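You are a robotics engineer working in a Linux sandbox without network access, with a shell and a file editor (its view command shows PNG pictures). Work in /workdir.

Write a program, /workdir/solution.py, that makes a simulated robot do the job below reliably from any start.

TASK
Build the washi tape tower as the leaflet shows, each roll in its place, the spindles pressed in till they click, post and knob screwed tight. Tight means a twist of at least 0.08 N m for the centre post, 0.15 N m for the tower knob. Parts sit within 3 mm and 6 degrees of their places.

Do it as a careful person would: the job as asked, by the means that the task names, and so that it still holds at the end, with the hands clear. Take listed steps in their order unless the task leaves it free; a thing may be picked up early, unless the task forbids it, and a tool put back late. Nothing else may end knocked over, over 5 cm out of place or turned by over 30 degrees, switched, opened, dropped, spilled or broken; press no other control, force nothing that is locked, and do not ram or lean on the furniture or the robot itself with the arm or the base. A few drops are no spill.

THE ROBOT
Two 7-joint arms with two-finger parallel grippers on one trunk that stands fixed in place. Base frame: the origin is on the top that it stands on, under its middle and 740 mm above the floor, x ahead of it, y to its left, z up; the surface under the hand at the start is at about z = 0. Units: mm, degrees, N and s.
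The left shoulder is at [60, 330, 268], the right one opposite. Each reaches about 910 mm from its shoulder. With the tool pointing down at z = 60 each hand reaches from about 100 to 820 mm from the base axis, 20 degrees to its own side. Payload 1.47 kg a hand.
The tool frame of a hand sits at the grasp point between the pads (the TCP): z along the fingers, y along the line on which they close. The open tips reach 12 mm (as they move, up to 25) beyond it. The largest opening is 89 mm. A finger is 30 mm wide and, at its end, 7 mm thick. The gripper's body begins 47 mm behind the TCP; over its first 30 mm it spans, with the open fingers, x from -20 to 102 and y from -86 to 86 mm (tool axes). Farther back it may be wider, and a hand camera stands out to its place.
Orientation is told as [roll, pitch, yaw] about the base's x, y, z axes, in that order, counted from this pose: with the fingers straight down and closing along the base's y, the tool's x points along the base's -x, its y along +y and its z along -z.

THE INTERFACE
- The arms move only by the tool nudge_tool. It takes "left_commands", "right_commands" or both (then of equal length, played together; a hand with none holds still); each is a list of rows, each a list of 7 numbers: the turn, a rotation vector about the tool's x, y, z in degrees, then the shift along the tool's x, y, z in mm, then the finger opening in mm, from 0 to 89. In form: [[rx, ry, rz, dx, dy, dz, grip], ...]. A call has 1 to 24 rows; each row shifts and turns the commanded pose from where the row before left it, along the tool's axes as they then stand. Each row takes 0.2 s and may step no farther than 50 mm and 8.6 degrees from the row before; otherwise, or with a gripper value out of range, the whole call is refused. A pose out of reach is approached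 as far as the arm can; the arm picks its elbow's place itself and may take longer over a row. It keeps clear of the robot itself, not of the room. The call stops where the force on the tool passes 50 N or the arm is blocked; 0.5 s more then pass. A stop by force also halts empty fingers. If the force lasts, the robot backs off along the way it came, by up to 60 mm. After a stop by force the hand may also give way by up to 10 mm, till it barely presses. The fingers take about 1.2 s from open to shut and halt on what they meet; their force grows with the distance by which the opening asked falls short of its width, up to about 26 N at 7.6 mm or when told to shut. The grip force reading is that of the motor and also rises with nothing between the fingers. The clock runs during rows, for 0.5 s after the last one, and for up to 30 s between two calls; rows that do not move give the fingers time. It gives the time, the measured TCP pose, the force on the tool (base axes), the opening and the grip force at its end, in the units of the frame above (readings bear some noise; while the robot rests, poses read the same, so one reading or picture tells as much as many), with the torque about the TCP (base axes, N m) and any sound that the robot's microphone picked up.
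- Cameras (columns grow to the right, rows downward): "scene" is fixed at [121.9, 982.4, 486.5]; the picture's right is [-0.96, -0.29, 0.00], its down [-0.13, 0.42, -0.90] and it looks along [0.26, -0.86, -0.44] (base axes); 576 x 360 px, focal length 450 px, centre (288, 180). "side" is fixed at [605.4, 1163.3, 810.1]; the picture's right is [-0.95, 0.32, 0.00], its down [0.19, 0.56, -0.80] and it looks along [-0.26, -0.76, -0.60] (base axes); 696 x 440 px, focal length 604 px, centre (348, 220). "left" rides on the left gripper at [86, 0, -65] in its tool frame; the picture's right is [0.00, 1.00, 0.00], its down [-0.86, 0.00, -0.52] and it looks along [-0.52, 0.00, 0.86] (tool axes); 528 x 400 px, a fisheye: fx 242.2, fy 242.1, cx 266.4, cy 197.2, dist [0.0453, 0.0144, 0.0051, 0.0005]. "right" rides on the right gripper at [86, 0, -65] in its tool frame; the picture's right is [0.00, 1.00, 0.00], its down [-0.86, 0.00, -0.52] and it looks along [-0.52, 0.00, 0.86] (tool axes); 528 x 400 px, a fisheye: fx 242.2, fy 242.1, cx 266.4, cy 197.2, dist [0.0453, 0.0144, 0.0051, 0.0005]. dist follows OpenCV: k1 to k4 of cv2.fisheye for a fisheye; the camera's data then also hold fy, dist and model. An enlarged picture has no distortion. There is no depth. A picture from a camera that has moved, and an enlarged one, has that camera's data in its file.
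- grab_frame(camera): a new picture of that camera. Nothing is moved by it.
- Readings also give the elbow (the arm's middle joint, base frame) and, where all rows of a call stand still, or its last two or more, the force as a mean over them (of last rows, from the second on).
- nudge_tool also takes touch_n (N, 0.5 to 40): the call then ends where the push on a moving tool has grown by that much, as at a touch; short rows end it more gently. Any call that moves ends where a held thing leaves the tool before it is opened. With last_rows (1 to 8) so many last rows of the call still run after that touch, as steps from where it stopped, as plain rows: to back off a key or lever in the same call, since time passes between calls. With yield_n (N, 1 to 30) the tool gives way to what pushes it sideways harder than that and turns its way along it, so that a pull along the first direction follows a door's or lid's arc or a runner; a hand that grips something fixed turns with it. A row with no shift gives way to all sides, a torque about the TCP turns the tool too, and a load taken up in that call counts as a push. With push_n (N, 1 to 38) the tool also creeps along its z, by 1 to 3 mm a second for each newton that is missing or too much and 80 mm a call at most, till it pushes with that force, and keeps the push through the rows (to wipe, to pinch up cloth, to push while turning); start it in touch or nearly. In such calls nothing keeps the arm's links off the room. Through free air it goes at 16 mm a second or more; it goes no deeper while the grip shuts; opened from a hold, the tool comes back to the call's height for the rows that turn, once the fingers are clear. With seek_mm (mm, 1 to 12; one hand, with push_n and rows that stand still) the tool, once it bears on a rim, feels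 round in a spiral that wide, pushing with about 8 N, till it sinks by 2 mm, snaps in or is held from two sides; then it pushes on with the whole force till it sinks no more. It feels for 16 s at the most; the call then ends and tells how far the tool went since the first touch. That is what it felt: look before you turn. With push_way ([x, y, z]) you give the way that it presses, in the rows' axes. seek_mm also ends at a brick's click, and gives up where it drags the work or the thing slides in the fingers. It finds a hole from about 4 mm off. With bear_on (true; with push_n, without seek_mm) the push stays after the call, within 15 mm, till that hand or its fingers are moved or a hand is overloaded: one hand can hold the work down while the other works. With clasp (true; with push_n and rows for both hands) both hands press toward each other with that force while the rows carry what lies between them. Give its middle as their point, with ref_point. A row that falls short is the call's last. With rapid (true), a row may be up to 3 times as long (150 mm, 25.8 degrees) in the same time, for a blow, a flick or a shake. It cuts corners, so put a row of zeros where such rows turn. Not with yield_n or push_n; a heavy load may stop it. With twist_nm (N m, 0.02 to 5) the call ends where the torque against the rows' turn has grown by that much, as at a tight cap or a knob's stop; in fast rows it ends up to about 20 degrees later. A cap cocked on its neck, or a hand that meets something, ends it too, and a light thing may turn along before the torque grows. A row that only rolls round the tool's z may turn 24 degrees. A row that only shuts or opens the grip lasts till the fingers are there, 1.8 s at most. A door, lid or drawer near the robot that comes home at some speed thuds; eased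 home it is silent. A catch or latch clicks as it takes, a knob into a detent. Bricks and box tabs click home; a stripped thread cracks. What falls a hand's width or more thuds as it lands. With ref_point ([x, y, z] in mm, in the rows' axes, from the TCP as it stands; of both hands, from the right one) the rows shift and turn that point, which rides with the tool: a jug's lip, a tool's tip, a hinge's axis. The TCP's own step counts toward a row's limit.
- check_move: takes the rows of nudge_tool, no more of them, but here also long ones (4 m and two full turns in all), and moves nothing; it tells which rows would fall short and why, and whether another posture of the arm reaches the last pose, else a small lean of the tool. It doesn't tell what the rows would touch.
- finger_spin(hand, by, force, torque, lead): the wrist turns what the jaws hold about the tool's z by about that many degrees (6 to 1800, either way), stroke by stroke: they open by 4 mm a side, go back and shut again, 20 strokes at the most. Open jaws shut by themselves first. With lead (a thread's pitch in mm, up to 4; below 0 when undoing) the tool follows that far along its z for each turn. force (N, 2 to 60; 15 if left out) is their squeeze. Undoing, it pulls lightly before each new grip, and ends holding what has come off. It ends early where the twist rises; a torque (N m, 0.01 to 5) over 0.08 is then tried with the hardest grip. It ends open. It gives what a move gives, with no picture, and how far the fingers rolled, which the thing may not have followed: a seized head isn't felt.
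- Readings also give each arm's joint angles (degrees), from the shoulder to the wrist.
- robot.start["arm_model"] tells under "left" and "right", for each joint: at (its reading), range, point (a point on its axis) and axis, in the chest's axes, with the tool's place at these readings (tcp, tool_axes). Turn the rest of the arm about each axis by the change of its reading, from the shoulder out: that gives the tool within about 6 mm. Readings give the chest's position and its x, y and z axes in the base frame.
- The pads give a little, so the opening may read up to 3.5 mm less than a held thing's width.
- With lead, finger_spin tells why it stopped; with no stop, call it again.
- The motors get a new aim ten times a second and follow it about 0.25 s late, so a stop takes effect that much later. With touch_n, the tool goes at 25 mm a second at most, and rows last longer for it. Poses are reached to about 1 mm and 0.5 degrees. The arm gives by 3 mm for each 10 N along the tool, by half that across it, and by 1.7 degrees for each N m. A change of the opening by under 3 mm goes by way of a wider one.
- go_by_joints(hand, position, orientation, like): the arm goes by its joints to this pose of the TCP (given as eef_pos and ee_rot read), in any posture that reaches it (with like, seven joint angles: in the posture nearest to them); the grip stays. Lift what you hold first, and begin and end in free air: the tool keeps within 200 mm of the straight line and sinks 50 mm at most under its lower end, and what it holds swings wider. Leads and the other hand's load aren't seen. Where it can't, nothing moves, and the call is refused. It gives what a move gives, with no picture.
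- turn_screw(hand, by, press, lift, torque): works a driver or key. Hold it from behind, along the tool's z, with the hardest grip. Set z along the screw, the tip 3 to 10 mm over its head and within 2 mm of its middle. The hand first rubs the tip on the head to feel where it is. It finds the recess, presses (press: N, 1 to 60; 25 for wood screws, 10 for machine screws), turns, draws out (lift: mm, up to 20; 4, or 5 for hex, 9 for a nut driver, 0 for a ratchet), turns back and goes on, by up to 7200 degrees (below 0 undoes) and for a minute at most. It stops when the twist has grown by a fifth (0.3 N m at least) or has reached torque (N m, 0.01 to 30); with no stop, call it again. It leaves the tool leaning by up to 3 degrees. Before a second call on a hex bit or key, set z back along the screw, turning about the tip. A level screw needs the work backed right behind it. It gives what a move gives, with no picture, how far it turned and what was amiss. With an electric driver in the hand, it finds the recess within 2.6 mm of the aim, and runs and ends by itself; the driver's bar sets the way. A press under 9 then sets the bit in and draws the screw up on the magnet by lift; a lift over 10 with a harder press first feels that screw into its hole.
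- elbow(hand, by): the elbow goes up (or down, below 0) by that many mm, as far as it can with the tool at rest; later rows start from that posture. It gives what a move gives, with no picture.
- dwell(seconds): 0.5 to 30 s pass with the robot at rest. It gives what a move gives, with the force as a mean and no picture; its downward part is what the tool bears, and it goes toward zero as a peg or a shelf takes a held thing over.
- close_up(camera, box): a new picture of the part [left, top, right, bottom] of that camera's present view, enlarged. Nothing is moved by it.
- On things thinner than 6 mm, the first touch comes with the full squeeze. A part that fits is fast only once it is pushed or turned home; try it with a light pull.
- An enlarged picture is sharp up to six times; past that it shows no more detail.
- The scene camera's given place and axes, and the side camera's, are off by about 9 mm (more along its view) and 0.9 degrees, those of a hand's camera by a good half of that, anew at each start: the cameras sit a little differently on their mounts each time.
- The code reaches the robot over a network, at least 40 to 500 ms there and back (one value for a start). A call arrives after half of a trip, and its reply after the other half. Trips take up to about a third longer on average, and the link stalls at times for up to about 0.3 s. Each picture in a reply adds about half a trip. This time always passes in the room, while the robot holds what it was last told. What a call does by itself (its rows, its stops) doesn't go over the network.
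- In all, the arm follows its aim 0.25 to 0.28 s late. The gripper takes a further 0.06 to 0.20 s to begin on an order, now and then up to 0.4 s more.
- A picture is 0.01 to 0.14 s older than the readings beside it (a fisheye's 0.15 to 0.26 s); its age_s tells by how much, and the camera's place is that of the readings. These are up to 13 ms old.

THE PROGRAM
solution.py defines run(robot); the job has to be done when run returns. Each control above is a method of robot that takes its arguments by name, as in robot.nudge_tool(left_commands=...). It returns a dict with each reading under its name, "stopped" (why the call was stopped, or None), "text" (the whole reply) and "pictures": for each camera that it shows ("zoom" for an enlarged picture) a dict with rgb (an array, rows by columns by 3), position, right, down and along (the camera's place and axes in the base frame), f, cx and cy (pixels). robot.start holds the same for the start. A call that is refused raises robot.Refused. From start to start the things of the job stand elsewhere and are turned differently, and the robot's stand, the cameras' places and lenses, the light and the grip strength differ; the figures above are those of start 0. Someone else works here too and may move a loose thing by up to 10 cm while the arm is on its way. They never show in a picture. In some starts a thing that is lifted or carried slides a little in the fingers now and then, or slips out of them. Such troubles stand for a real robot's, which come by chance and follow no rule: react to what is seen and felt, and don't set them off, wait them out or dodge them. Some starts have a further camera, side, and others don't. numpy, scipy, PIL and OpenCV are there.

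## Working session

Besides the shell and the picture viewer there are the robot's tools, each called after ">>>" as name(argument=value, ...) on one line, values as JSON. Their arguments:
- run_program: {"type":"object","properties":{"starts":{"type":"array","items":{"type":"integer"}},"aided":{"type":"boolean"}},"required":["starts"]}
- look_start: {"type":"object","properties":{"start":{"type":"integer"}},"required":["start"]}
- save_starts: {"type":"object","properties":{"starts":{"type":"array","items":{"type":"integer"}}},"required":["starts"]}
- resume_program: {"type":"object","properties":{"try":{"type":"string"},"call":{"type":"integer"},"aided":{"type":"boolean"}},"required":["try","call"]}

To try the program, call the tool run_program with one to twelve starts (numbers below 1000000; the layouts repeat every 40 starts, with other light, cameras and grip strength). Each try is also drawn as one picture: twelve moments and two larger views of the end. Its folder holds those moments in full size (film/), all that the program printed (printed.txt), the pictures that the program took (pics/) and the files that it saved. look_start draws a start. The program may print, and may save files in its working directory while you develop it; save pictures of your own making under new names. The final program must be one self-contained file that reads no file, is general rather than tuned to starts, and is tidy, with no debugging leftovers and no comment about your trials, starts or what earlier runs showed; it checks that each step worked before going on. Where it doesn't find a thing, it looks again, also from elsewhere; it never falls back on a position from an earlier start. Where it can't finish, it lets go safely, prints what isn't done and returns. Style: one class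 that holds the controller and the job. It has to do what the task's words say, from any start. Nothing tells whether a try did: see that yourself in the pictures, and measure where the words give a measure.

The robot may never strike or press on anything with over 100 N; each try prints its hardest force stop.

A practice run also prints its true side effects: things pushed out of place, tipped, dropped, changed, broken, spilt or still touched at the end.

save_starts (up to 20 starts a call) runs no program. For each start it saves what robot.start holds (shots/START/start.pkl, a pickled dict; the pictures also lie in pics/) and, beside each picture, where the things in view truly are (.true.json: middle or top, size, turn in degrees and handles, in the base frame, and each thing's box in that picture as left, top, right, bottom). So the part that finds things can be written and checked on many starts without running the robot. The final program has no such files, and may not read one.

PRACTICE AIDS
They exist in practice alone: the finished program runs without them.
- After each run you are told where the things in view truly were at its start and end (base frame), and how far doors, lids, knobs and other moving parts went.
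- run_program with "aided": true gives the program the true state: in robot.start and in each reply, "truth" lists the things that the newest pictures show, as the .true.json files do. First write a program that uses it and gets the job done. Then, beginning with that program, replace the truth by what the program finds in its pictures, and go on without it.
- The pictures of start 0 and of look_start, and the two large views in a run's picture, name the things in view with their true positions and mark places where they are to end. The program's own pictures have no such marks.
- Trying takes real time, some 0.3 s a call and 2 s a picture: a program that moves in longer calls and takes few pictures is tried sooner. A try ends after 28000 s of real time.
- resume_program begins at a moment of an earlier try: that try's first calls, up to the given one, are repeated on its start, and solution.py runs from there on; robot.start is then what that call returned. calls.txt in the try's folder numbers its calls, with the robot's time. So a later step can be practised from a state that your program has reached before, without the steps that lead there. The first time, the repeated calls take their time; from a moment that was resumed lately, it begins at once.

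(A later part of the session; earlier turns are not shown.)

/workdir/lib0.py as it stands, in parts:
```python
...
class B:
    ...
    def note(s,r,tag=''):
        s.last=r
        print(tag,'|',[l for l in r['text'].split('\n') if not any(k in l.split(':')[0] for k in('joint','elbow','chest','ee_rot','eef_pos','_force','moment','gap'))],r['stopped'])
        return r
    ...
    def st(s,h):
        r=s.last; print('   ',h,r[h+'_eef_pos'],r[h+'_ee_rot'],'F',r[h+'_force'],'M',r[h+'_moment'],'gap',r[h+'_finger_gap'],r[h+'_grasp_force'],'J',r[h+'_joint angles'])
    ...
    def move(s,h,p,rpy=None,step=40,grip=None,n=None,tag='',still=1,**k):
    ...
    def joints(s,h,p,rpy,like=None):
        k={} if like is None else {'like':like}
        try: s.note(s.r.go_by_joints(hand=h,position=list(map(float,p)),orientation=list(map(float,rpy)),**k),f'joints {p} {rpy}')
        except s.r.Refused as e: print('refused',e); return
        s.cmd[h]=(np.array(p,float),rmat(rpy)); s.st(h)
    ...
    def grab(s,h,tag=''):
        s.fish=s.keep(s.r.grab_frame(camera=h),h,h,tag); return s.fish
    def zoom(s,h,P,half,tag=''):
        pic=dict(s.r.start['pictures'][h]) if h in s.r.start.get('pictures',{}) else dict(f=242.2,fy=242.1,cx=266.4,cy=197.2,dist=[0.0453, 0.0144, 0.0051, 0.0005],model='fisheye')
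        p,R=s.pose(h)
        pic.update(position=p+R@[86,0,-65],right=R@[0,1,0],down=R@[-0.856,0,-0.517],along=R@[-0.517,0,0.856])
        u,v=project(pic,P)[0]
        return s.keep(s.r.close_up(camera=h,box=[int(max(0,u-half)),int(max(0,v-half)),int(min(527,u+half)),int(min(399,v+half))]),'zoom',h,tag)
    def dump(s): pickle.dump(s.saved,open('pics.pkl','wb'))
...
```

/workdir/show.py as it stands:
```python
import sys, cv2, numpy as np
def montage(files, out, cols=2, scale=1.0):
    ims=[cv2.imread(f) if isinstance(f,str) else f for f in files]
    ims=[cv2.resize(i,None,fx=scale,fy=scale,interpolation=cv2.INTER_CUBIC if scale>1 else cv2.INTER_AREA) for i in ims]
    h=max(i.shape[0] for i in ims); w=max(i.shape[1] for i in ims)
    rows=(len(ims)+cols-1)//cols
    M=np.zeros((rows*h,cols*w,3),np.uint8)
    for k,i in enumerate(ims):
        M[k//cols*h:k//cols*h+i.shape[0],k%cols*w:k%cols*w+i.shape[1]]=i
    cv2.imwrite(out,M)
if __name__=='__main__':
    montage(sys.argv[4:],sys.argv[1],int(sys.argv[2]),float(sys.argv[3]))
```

View /workdir/v/a.png

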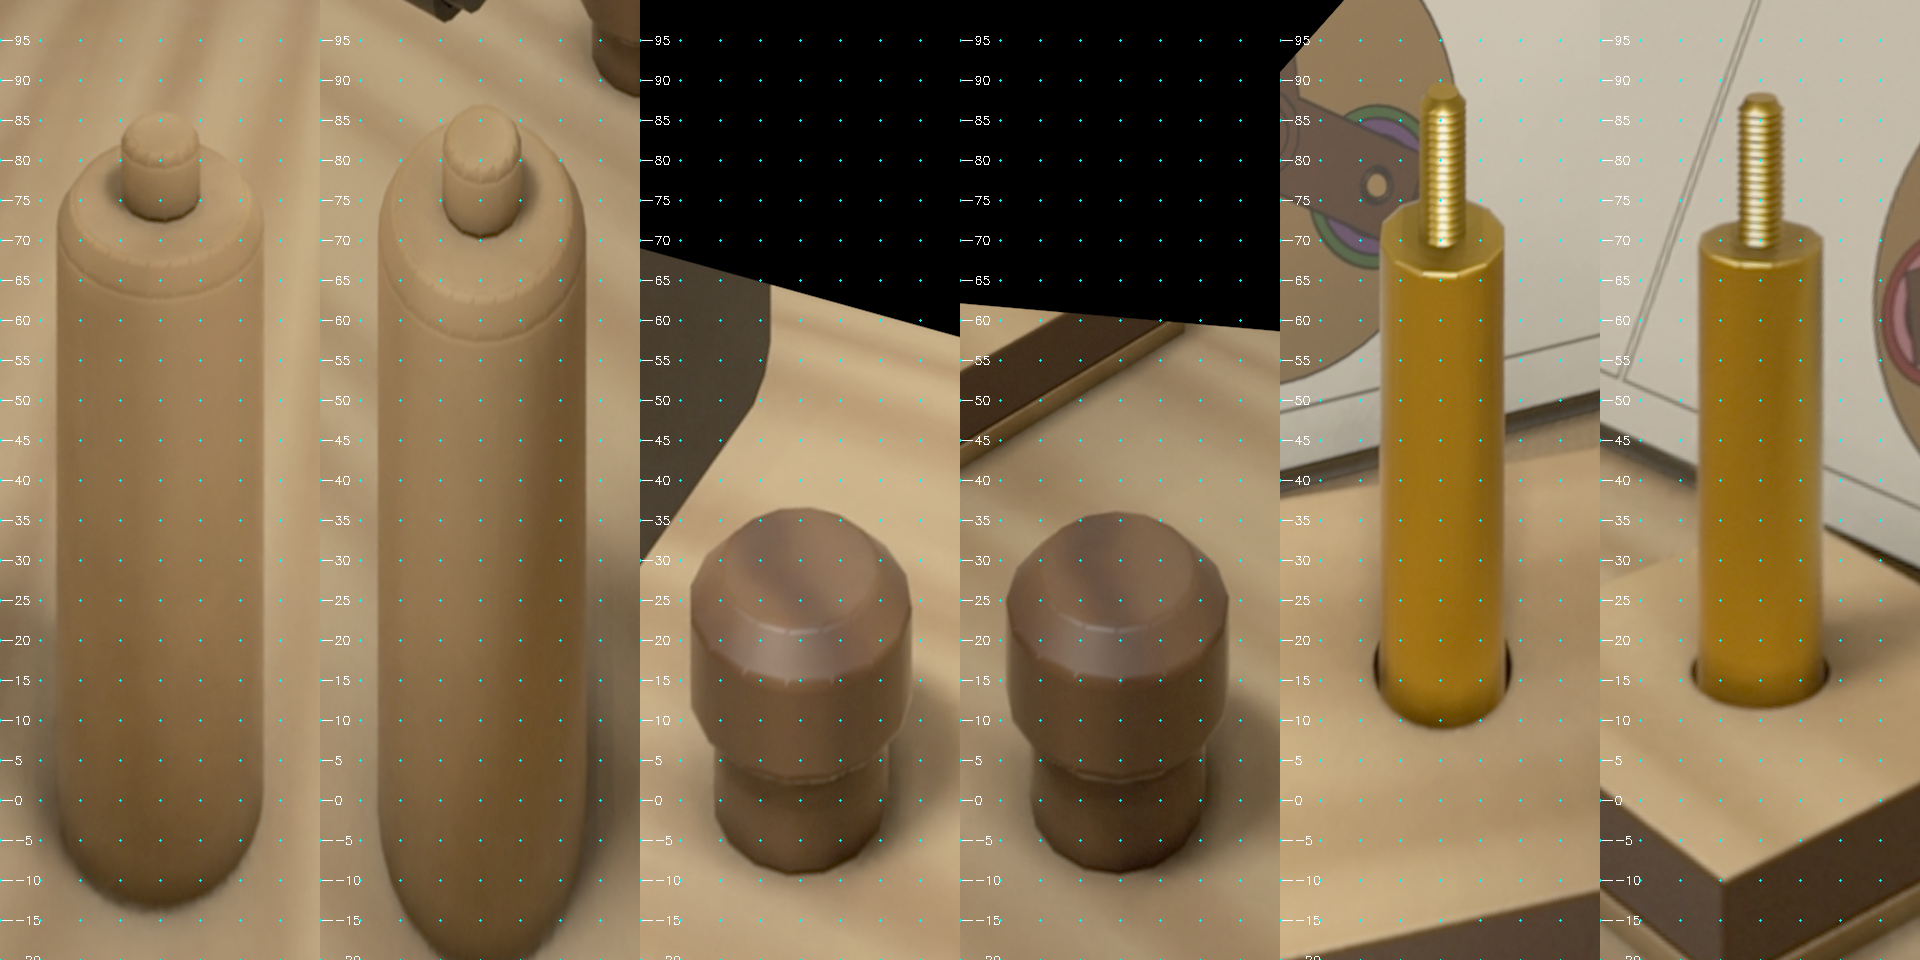

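View /workdir/v/b.png

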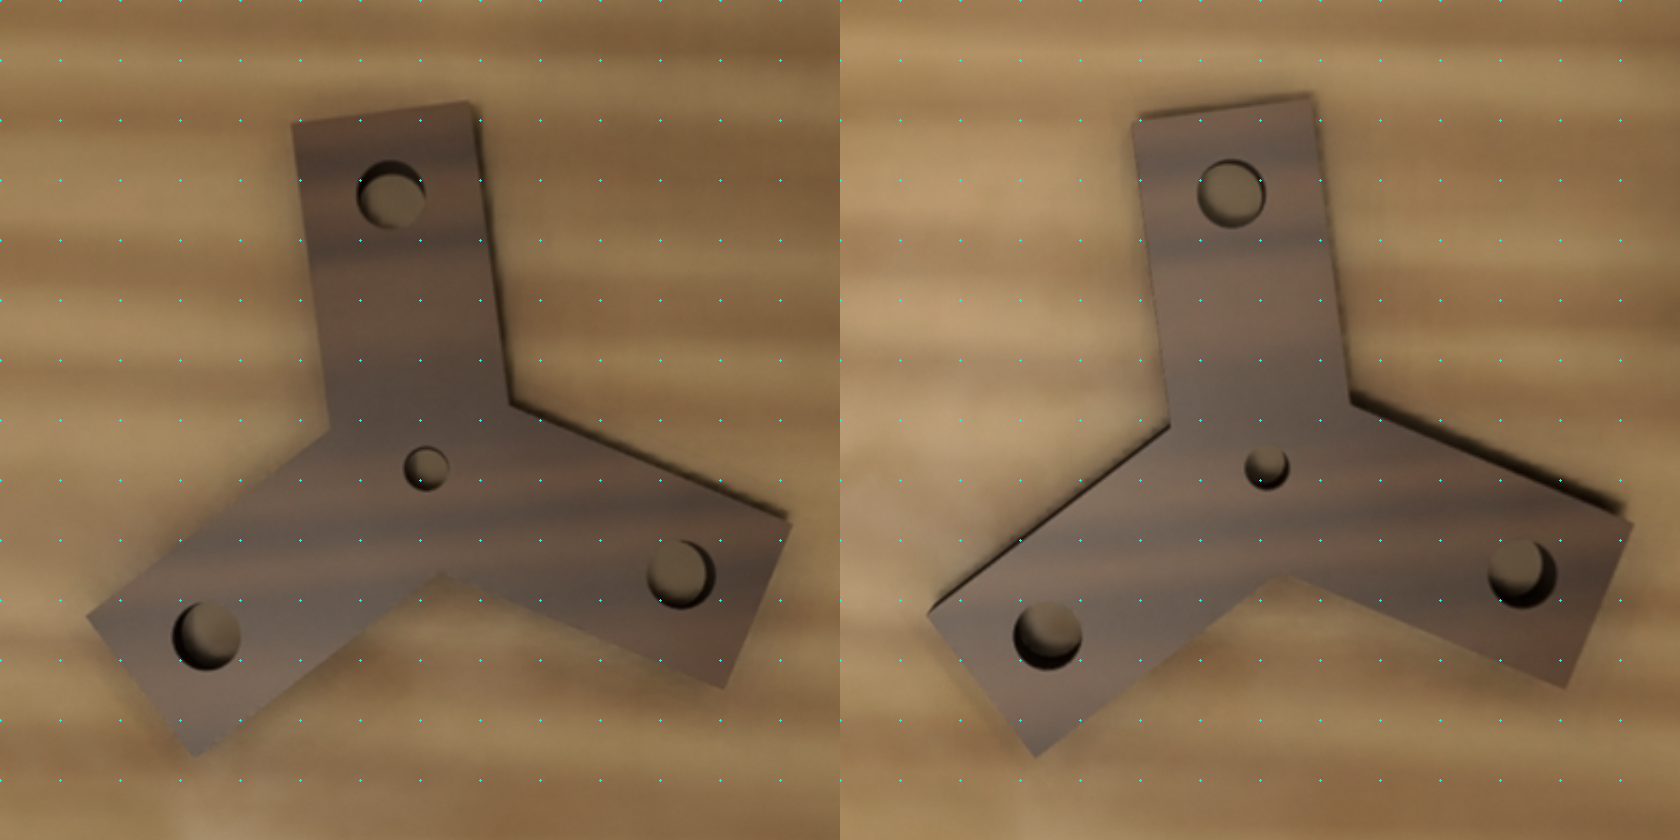

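```bash
cd /workdir; cp lib0.py solution.py; cat >> solution.py <<'E'
def run(robot):
    b=B(robot); h='right'
    b.joints('left',[300,450,300],[0,0,90])
    b.move(h,[493.5,-18.2,140],[0,0,0],grip=40)
    b.move(h,[493.5,-18.2,62],step=20)
    b.zoom(h,[493.5,-18.2,50],110,'pre')
    b.move(h,[493.5,-18.2,62],grip=0,still=2)
    b.move(h,[493.5,-18.2,130],step=20)
    b.grab(h); b.zoom(h,[493.5,-18.2,110],90,'held')
    b.move(h,[368.2,117.1,130],[0,0,0])
    b.move(h,[368.2,117.1,90],step=10)
    b.zoom(h,[368.2,117.1,30],45,'over')
    b.move(h,[368.2,117.1,70],step=1,touch_n=3,still=0)
    b.zoom(h,[368.2,117.1,30],45,'touch')
    b.note(robot.nudge_tool(right_commands=[[0,0,0,0,0,0,0]]*5,push_n=8,seek_mm=3),'seek'); b.st(h)
    b.zoom(h,[368.2,117.1,30],45,'seek')
    for i in range(4):
        b.note(robot.finger_spin(hand=h,by=1080,lead=1.0,torque=0.12),'spin'); b.st(h)
        b.zoom(h,[368.2,117.1,30],90,'spin')
    b.dump()
E
```

```text
(no output)
```

>>> run_program(starts=[0], aided=true)

```text
start 0: the program ran to its end; ended at 272 s after 23 calls; force stops 0; side effects: none; picture: runs/006_start0/film.png
truly, at the start (base frame, mm): tape tower base middle [368.0, 117.0, 13.0], turned -85.0 degrees; three-armed plate middle [178.0, -109.0, 5.0], turned -83.0 degrees; maple washi roll middle [236.0, 106.0, 8.0], turned -20.0 degrees; striped washi roll middle [197.0, 172.0, 8.0], turned -91.0 degrees; daisy washi roll middle [376.0, 431.0, 8.0], turned 7.0 degrees; spotted washi roll middle [502.0, 482.0, 8.0], turned -114.0 degrees; fern washi roll middle [300.0, 246.0, 8.0], turned 179.0 degrees; striped washi roll middle [493.0, 197.0, 8.0], turned 85.0 degrees; starry washi roll middle [191.0, 263.0, 8.0], turned -119.0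 degrees; spotted washi roll middle [180.0, 381.0, 8.0], turned 82.0 degrees; maple washi roll middle [100.0, 455.0, 15.0], turned -4.0 degrees; fern washi roll middle [302.0, 339.0, 8.0], turned 175.0 degrees; starry washi roll middle [379.0, 298.0, 8.0], turned -84.0 degrees; centre post middle [493.0, -18.0, 46.0], turned -97.0 degrees; tape spindle middle [328.0, -130.0, 41.0], turned 93.0 degrees; tape spindle middle [438.0, -246.0, 41.0], turned -15.0 degrees
truly, at the end (base frame, mm): tape tower base middle [372.0, 112.0, 13.0], turned 26.0 degrees; three-armed plate middle [178.0, -109.0, 5.0], turned -83.0 degrees; maple washi roll middle [236.0, 106.0, 8.0], turned -20.0 degrees; striped washi roll middle [197.0, 172.0, 8.0], turned -91.0 degrees; daisy washi roll middle [376.0, 431.0, 8.0], turned 7.0 degrees; spotted washi roll middle [502.0, 482.0, 8.0], turned -114.0 degrees; fern washi roll middle [300.0, 246.0, 8.0], turned 179.0 degrees; striped washi roll middle [493.0, 197.0, 8.0], turned 85.0 degrees; starry washi roll middle [191.0, 263.0, 8.0], turned -119.0 degrees; spotted washi roll middle [180.0, 381.0, 8.0], turned 82.0 degrees; maple washi roll middle [100.0, 455.0, 15.0], turned -4.0 degrees; fern washi roll middle [302.0, 339.0, 8.0], turned 175.0 degrees; starry washi roll middle [379.0, 298.0, 8.0], turned -84.0 degrees; centre post middle [372.0, 112.0, 57.0], turned 14.0 degrees; tape spindle middle [328.0, -130.0, 41.0], turned 93.0 degrees; tape spindle middle [438.0, -246.0, 41.0], turned -15.0 degrees
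[367.8, 118.2, 130.5] [0.0, 0.1, 0.1] F [-1.1, -0.4, -1.1] M [-0.05, 0.02, -0.02] gap 16.0 25.7 J [49.9, 20.1, 6.2, 107.7, -2.5, 52.4, -122.8]
move  [368.2 117.1  90. ] None | ['time: 17.3'] None
    right [368.1, 116.8, 90.4] [0.0, 0.1, 0.0] F [-0.1, 0.1, -1.2] M [-0.02, 0.02, 0.0] gap 16.0 25.5 J [49.6, 23.6, 6.3, 109.9, -3.3, 46.8, -122.4]
move  [368.2 117.1  70. ] None | ['time: 21.9', "stopped in row 15 (right hand): the force on the tool changed by as much as was asked; the commanded pose now lies on the row's line, as far along as the tool got"] stopped in row 15 (right hand): the force on the tool changed by as much as was asked; the commanded pose now lies on the row's line, as far along as the tool got
    right [367.1, 116.8, 76.7] [0.0, 0.1, 0.1] F [0.0, -0.1, -0.2] M [0.0, -0.04, 0.02] gap 16.0 26.0 J [51.4, 24.8, 4.3, 110.5, -2.5, 44.9, -123.0]
seek | ['time: 40.2', 'left_mean force: [0.04, 0.04, 0.0]', 'right_mean force: [0.2, -0.92, 6.8]', 'the right tool went since the first touch: [4.2, 0.3, -0.9]'] None
    right [371.7, 117.4, 75.9] [0.3, -0.1, -0.9] F [-2.1, 4.0, 4.3] M [0.0, 0.04, -0.01] gap 15.8 25.5 J [48.9, 25.3, 6.7, 110.2, -3.9, 44.5, -121.4]
spin | ['time: 103.0', 'left_mean force: [-0.08, -0.23, 0.22]', 'right_mean force: [-0.05, -0.31, 0.09]', 'fingers rolled: 1080.0', 'strokes: 7'] None
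    right [374.4, 115.2, 73.5] [0.3, -0.5, 179.4] F [-0.7, -0.2, 0.3] M [-0.03, -0.04, -0.01] gap 24.5 0.0 J [51.8, 25.8, 3.2, 109.4, -1.7, 45.4, 56.4]
spin | ['time: 175.8', 'left_mean force: [-0.06, 0.07, 0.22]', 'right_mean force: [0.1, 0.08, -0.06]', 'fingers rolled: 740.0', 'strokes: 9'] None
    right [373.7, 114.2, 72.6] [0.0, -0.7, 159.0] F [-0.3, -1.0, 0.0] M [0.01, 0.03, -0.01] gap 24.5 0.1 J [50.9, 25.5, 4.0, 110.1, -1.5, 44.6, 76.5]
spin | ['time: 204.4', 'left_mean force: [-0.15, 0.27, -0.08]', 'right_mean force: [-0.04, -0.13, 0.1]', 'fingers rolled: 138.0', 'strokes: 4', 'stopped: the twist at the wrist rose to the torque asked for'] the twist at the wrist rose to the torque asked for
    right [373.4, 114.1, 72.8] [-0.2, -0.7, -159.1] F [-0.2, -2.3, -0.1] M [0.03, -0.02, -0.03] gap 24.5 0.1 J [47.8, 25.8, 7.4, 109.8, -3.8, 45.2, 36.3]
spin | ['time: 271.3', 'left_mean force: [0.16, -0.09, 0.05]', 'right_mean force: [0.15, 0.31, -0.24]', 'fingers rolled: 682.0', 'strokes: 8'] None
    right [372.9, 113.6, 72.2] [0.3, 0.3, 58.3] F [0.1, -0.1, 0.3] M [0.05, 0.01, -0.01] gap 25.0 0.0 J [75.7, 27.4, -22.9, 109.9, 14.8, 45.9, 166.3]
```

```bash
cd /workdir; d=$(ls -d runs/* | tail -1); cat $d/printed.txt | cut -c1-600; python3 show.py v/a.png 4 0.8 $(ls $d/pics/*.png | grep -v /000)
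```

```text
joints [300, 450, 300] [0, 0, 90] | ['time: 2.1'] None
    left [299.8, 449.8, 299.8] [0.2, 0.1, 90.3] F [-0.4, 0.3, 0.0] M [-0.02, 0.01, 0.02] gap 88.8 0.0 J [20.6, -51.8, -30.8, 139.1, -23.7, 88.7, -88.7]
move  [493.5 -18.2 140. ] [0, 0, 0] | ['time: 4.3'] None
    right [494.3, -18.3, 139.4] [-0.2, 0.1, 0.0] F [0.4, -0.4, -0.8] M [0.03, 0.01, 0.02] gap 39.6 0.1 J [36.1, 17.8, -0.4, 109.2, 0.0, 53.2, -144.3]
move  [493.5 -18.2  62. ] None | ['time: 6.3'] None
    right [493.5, -19.0, 61.2] [-0.2, 0.1, 0.0] F [-0.6, 0.7, -0.1] M [-0.02, -0.03, 0.0] gap 39.6 0.0 J [35.3, 25.1, 0.4, 113.0, -0.4, 42.2, -144.0]
move  [493.5 -18.2  62. ] None | ['time: 9.4', 'left_mean force: [-0.02, -0.09, 0.1]', 'right_mean force: [-0.2, 0.01, 0.05]'] None
    right [493.5, -18.9, 61.5] [-0.2, 0.1, 0.0] F [-1.1, -0.5, -1.3] M [0.0, 0.01, -0.03] gap 16.0 26.4 J [35.3, 25.0, 0.4, 113.0, -0.4, 42.1, -144.0]
move  [493.5 -18.2 130. ] None | ['time: 11.6'] None
    right [493.7, -18.0, 130.4] [-0.2, 0.1, 0.0] F [0.6, 0.0, -0.5] M [-0.01, 0.01, 0.04] gap 16.0 25.7 J [37.1, 18.4, -1.4, 110.0, 0.4, 51.8, -144.5]
move  [368.2 117.1 130. ] [0, 0, 0] | ['time: 15.3'] None
    right [367.8, 118.2, 130.5] [0.0, 0.1, 0.1] F [-1.1, -0.4, -1.1] M [-0.05, 0.02, -0.02] gap 16.0 25.7 J [49.9, 20.1, 6.2, 107.7, -2.5, 52.4, -122.8]
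move  [368.2 117.1  90. ] None | ['time: 17.3'] None
    right [368.1, 116.8, 90.4] [0.0, 0.1, 0.0] F [-0.1, 0.1, -1.2] M [-0.02, 0.02, 0.0] gap 16.0 25.5 J [49.6, 23.6, 6.3, 109.9, -3.3, 46.8, -122.4]
move  [368.2 117.1  70. ] None | ['time: 21.9', "stopped in row 15 (right hand): the force on the tool changed by as much as was asked; the commanded pose now lies on the row's line, as far along as the tool got"] stopped in row 15 (right hand): the force on the tool changed by as much as was asked; the commanded pose now lies on the row's line, as far along as the tool got
    right [367.1, 116.8, 76.7] [0.0, 0.1, 0.1] F [0.0, -0.1, -0.2] M [0.0, -0.04, 0.02] gap 16.0 26.0 J [51.4, 24.8, 4.3, 110.5, -2.5, 44.9, -123.0]
seek | ['time: 40.2', 'left_mean force: [0.04, 0.04, 0.0]', 'right_mean force: [0.2, -0.92, 6.8]', 'the right tool went since the first touch: [4.2, 0.3, -0.9]'] None
    right [371.7, 117.4, 75.9] [0.3, -0.1, -0.9] F [-2.1, 4.0, 4.3] M [0.0, 0.04, -0.01] gap 15.8 25.5 J [48.9, 25.3, 6.7, 110.2, -3.9, 44.5, -121.4]
spin | ['time: 103.0', 'left_mean force: [-0.08, -0.23, 0.22]', 'right_mean force: [-0.05, -0.31, 0.09]', 'fingers rolled: 1080.0', 'strokes: 7'] None
    right [374.4, 115.2, 73.5] [0.3, -0.5, 179.4] F [-0.7, -0.2, 0.3] M [-0.03, -0.04, -0.01] gap 24.5 0.0 J [51.8, 25.8, 3.2, 109.4, -1.7, 45.4, 56.4]
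spin | ['time: 175.8', 'left_mean force: [-0.06, 0.07, 0.22]', 'right_mean force: [0.1, 0.08, -0.06]', 'fingers rolled: 740.0', 'strokes: 9'] None
    right [373.7, 114.2, 72.6] [0.0, -0.7, 159.0] F [-0.3, -1.0, 0.0] M [0.01, 0.03, -0.01] gap 24.5 0.1 J [50.9, 25.5, 4.0, 110.1, -1.5, 44.6, 76.5]
spin | ['time: 204.4', 'left_mean force: [-0.15, 0.27, -0.08]', 'right_mean force: [-0.04, -0.13, 0.1]', 'fingers rolled: 138.0', 'strokes: 4', 'stopped: the twist at the wrist rose to the torque asked for'] the twist at the wrist rose to the torque asked for
    right [373.4, 114.1, 72.8] [-0.2, -0.7, -159.1] F [-0.2, -2.3, -0.1] M [0.03, -0.02, -0.03] gap 24.5 0.1 J [47.8, 25.8, 7.4, 109.8, -3.8, 45.2, 36.3]
spin | ['time: 271.3', 'left_mean force: [0.16, -0.09, 0.05]', 'right_mean force: [0.15, 0.31, -0.24]', 'fingers rolled: 682.0', 'strokes: 8'] None
    right [372.9, 113.6, 72.2] [0.3, 0.3, 58.3] F [0.1, -0.1, 0.3] M [0.05, 0.01, -0.01] gap 25.0 0.0 J [75.7, 27.4, -22.9, 109.9, 14.8, 45.9, 166.3]
```

View /workdir/v/a.png

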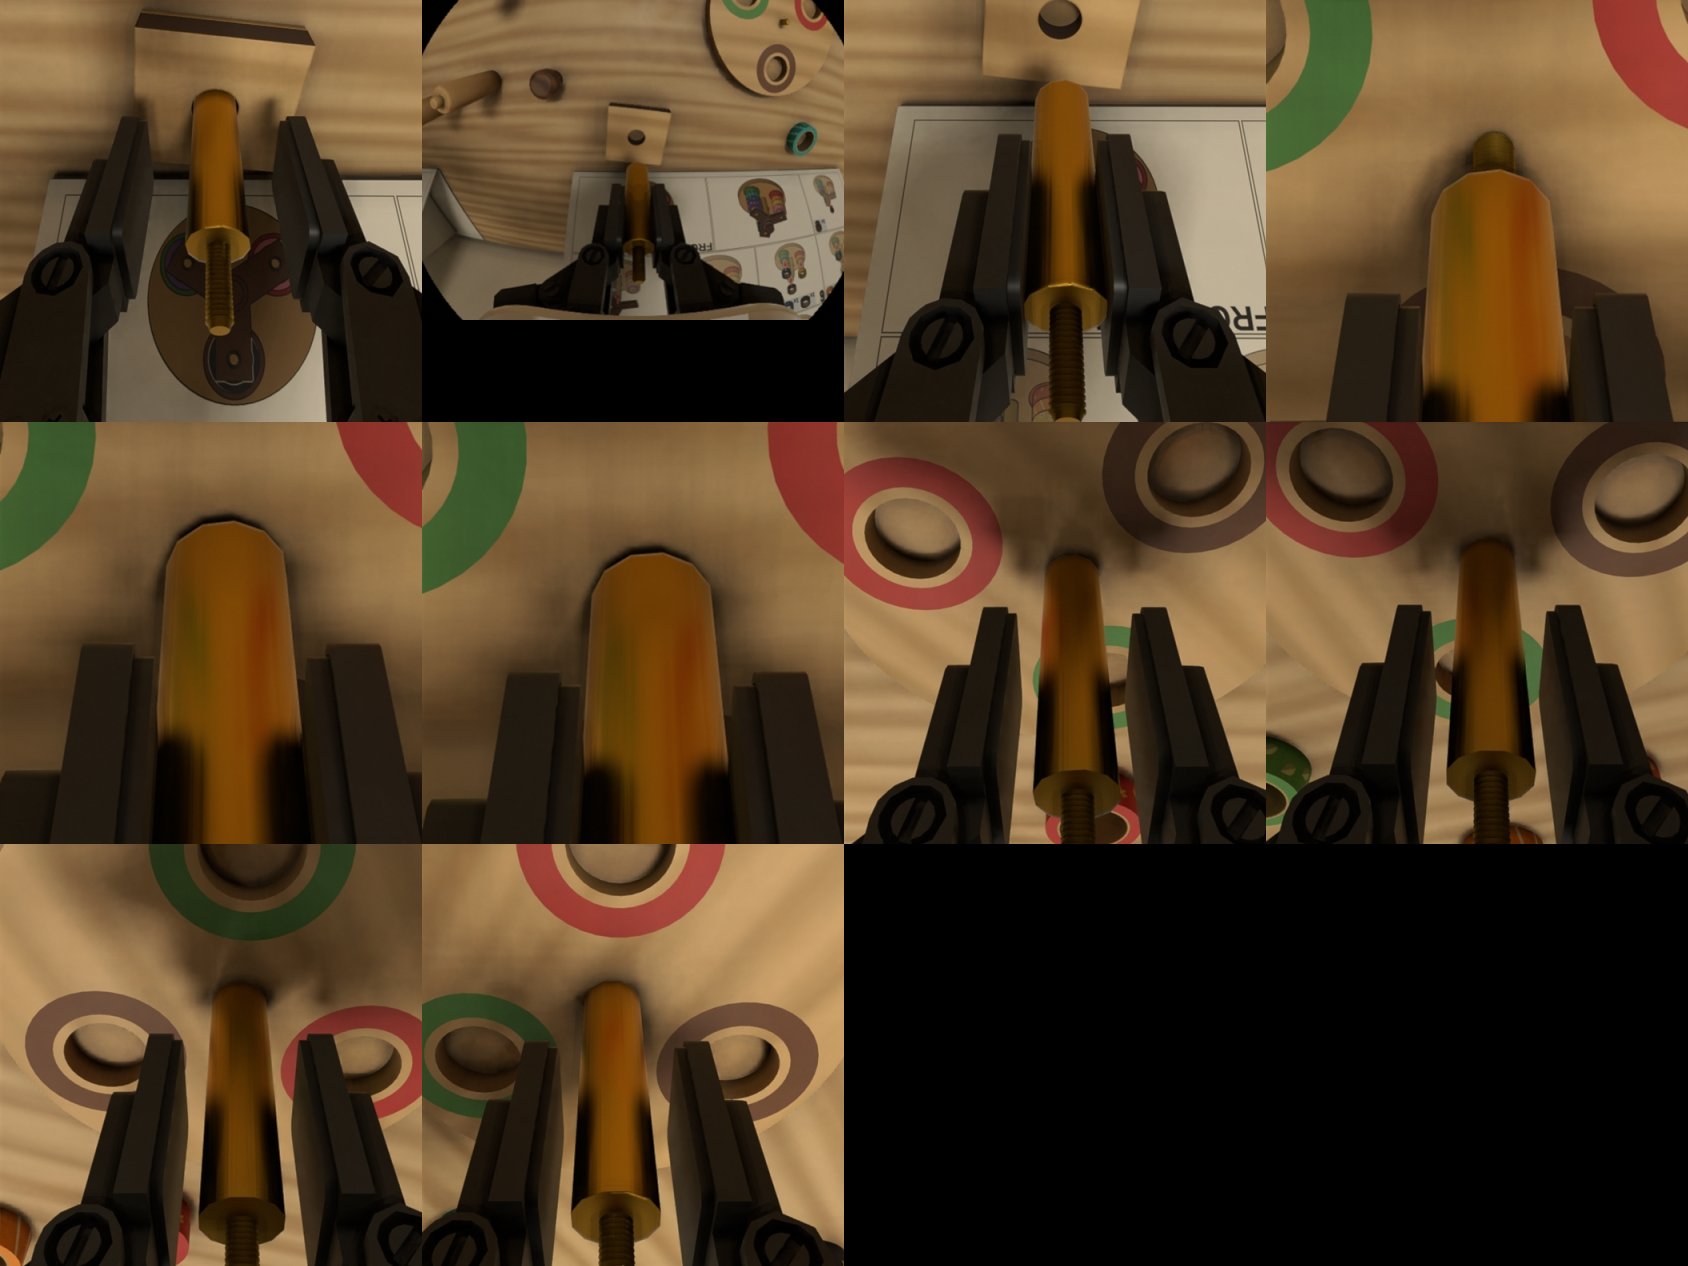

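```bash
cd /workdir; cat runs/006_start0/calls.txt | head -20; cp lib0.py solution.py; cat >> solution.py <<'E'
def run(robot):
    b=B(robot); h='right'; b.grip[h]=0
    def N(rows,tag,**k):
        r=b.note(robot.nudge_tool(right_commands=rows,**k),tag); b.st(h); print('      keys',[x for x in r if not x.startswith(('left','right','chest'))],{k:v for k,v in r.items() if 'mean' in k and 'right' in k}); return r
    Z=lambda g,n=1:[[0,0,0,0,0,0,g]]*n
    N(Z(0,4),'press',push_n=10)
    for i in range(8):
        r=N([[0,0,20,0,0,0,0]]*12,'turn',push_n=10,twist_nm=0.1)
        if r['stopped']: break
        N(Z(26),'open')
        N([[0,0,-20,0,0,0,26]]*12,'back')
        N(Z(0),'shut')
    for i in range(3): N(Z(0,6),'rest')
    N(Z(0,4),'press',push_n=15)
    for i in range(14):
        N([[0,0,1,0,0,0,0]]*3+Z(0,2),'tighten',push_n=15)
    for i in range(20):
        N([[0,0,-1,0,0,0,0]]*2+Z(0,2),'undo',push_n=15)
    b.zoom(h,[368.2,117.1,30],90,'spin')
E
```

```text
1 2.1 s go_by_joints
2 4.3 s nudge_tool
3 6.3 s nudge_tool
4 6.8 s close_up
5 9.4 s nudge_tool
6 11.6 s nudge_tool
7 12.2 s grab_frame
8 12.9 s close_up
9 15.3 s nudge_tool
10 17.3 s nudge_tool
11 17.8 s close_up
12 21.9 s nudge_tool
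13 22.6 s close_up
14 40.2 s nudge_tool
15 40.8 s close_up
16 103.0 s finger_spin
17 103.5 s close_up
18 175.8 s finger_spin
19 176.3 s close_up
20 204.4 s finger_spin
```

>>> resume_program(try="006_start0", call=12, aided=true)

```text
start 0: the program ran to its end; ended at 184 s after 72 calls; force stops 0; side effects: tower post is still touched; picture: runs/007_start0/film.png
truly, at the start (base frame, mm): tape tower base middle [368.0, 117.0, 13.0], turned -85.0 degrees; three-armed plate middle [178.0, -109.0, 5.0], turned -83.0 degrees; maple washi roll middle [236.0, 106.0, 8.0], turned -20.0 degrees; striped washi roll middle [197.0, 172.0, 8.0], turned -91.0 degrees; daisy washi roll middle [376.0, 431.0, 8.0], turned 7.0 degrees; spotted washi roll middle [502.0, 482.0, 8.0], turned -114.0 degrees; fern washi roll middle [300.0, 246.0, 8.0], turned 179.0 degrees; striped washi roll middle [493.0, 197.0, 8.0], turned 85.0 degrees; starry washi roll middle [191.0, 263.0, 8.0], turned -119.0 degrees; spotted washi roll middle [180.0, 381.0, 8.0], turned 82.0 degrees; maple washi roll middle [100.0, 455.0, 15.0], turned -4.0 degrees; fern washi roll middle [302.0, 339.0, 8.0], turned 175.0 degrees; starry washi roll middle [379.0, 298.0, 8.0], turned -84.0 degrees; centre post middle [493.0, -18.0, 46.0], turned -97.0 degrees; tape spindle middle [328.0, -130.0, 41.0], turned 93.0 degrees; tape spindle middle [438.0, -246.0, 41.0], turned -15.0 degrees
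truly, at the end (base frame, mm): tape tower base middle [370.0, 120.0, 13.0], turned -87.0 degrees; three-armed plate middle [178.0, -109.0, 5.0], turned -83.0 degrees; maple washi roll middle [236.0, 106.0, 8.0], turned -20.0 degrees; striped washi roll middle [197.0, 172.0, 8.0], turned -91.0 degrees; daisy washi roll middle [376.0, 431.0, 8.0], turned 7.0 degrees; spotted washi roll middle [502.0, 482.0, 8.0], turned -114.0 degrees; fern washi roll middle [300.0, 246.0, 8.0], turned 179.0 degrees; striped washi roll middle [493.0, 197.0, 8.0], turned 85.0 degrees; starry washi roll middle [191.0, 263.0, 8.0], turned -119.0 degrees; spotted washi roll middle [180.0, 381.0, 8.0], turned 82.0 degrees; maple washi roll middle [100.0, 455.0, 15.0], turned -4.0 degrees; fern washi roll middle [302.0, 339.0, 8.0], turned 175.0 degrees; starry washi roll middle [379.0, 298.0, 8.0], turned -84.0 degrees; centre post middle [370.0, 120.0, 58.0], turned 23.0 degrees; tape spindle middle [328.0, -130.0, 41.0], turned 93.0 degrees; tape spindle middle [438.0, -246.0, 41.0], turned -15.0 degrees
[0.17, -2.03, 15.39]'] None
    right [370.7, 119.8, 53.7] [0.2, -0.2, -14.2] F [-1.5, -2.6, 16.6] M [-0.23, 0.03, -0.02] gap 16.3 25.9 J [24.4, 32.8, 34.0, 109.3, -25.5, 45.1, -93.3]
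      keys ['stopped', 'text', 'time', 'truth', 'pictures'] {'right_mean force': [0.17, -2.03, 15.39]}
undo | ['time: 173.8', 'left_mean force: [0.44, -0.01, 0.1]', 'right_mean force: [-0.18, -2.01, 15.78]'] None
    right [370.7, 119.8, 53.7] [0.3, -0.2, -12.0] F [0.0, -3.3, 16.3] M [-0.23, 0.01, 0.0] gap 16.3 25.9 J [24.1, 33.0, 34.4, 109.3, -25.8, 45.2, -95.4]
      keys ['stopped', 'text', 'time', 'truth', 'pictures'] {'right_mean force': [-0.18, -2.01, 15.78]}
undo | ['time: 175.7', 'left_mean force: [-0.01, 0.19, 0.37]', 'right_mean force: [-0.09, -1.95, 15.79]'] None
    right [370.7, 119.9, 53.7] [0.3, -0.2, -10.1] F [-0.3, -2.4, 16.1] M [-0.22, 0.03, 0.0] gap 16.3 26.0 J [23.7, 33.1, 34.8, 109.3, -26.1, 45.3, -97.1]
      keys ['stopped', 'text', 'time', 'truth', 'pictures'] {'right_mean force': [-0.09, -1.95, 15.79]}
undo | ['time: 177.5', 'left_mean force: [0.23, 0.1, 0.08]', 'right_mean force: [0.38, -1.63, 14.7]'] None
    right [370.7, 119.9, 53.7] [0.3, -0.2, -8.1] F [0.4, -0.8, 15.6] M [-0.23, -0.02, -0.01] gap 16.3 26.0 J [23.4, 33.2, 35.2, 109.3, -26.4, 45.4, -98.9]
      keys ['stopped', 'text', 'time', 'truth', 'pictures'] {'right_mean force': [0.38, -1.63, 14.7]}
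undo | ['time: 179.4', 'left_mean force: [-0.08, -0.22, -0.09]', 'right_mean force: [-0.17, -1.88, 15.53]'] None
    right [370.7, 120.0, 53.7] [0.3, -0.2, -6.1] F [-1.2, -2.8, 16.2] M [-0.25, 0.0, -0.03] gap 16.3 25.5 J [23.0, 33.4, 35.6, 109.2, -26.7, 45.5, -100.6]
      keys ['stopped', 'text', 'time', 'truth', 'pictures'] {'right_mean force': [-0.17, -1.88, 15.53]}
undo | ['time: 181.2', 'left_mean force: [0.04, 0.02, -0.15]', 'right_mean force: [-0.16, -1.75, 15.53]'] None
    right [370.7, 120.0, 53.7] [0.3, -0.2, -4.1] F [-0.4, -2.4, 16.7] M [-0.23, 0.0, -0.03] gap 16.3 25.9 J [22.7, 33.5, 36.0, 109.2, -27.1, 45.6, -102.5]
      keys ['stopped', 'text', 'time', 'truth', 'pictures'] {'right_mean force': [-0.16, -1.75, 15.53]}
undo | ['time: 183.1', 'left_mean force: [-0.02, 0.03, -0.02]', 'right_mean force: [0.09, -1.53, 15.33]'] None
    right [370.7, 120.0, 53.7] [0.3, -0.2, -2.2] F [-0.2, -1.6, 14.8] M [-0.18, -0.02, -0.02] gap 16.3 25.9 J [22.4, 33.6, 36.3, 109.2, -27.4, 45.6, -104.2]
      keys ['stopped', 'text', 'time', 'truth', 'pictures'] {'right_mean force': [0.09, -1.53, 15.33]}
```

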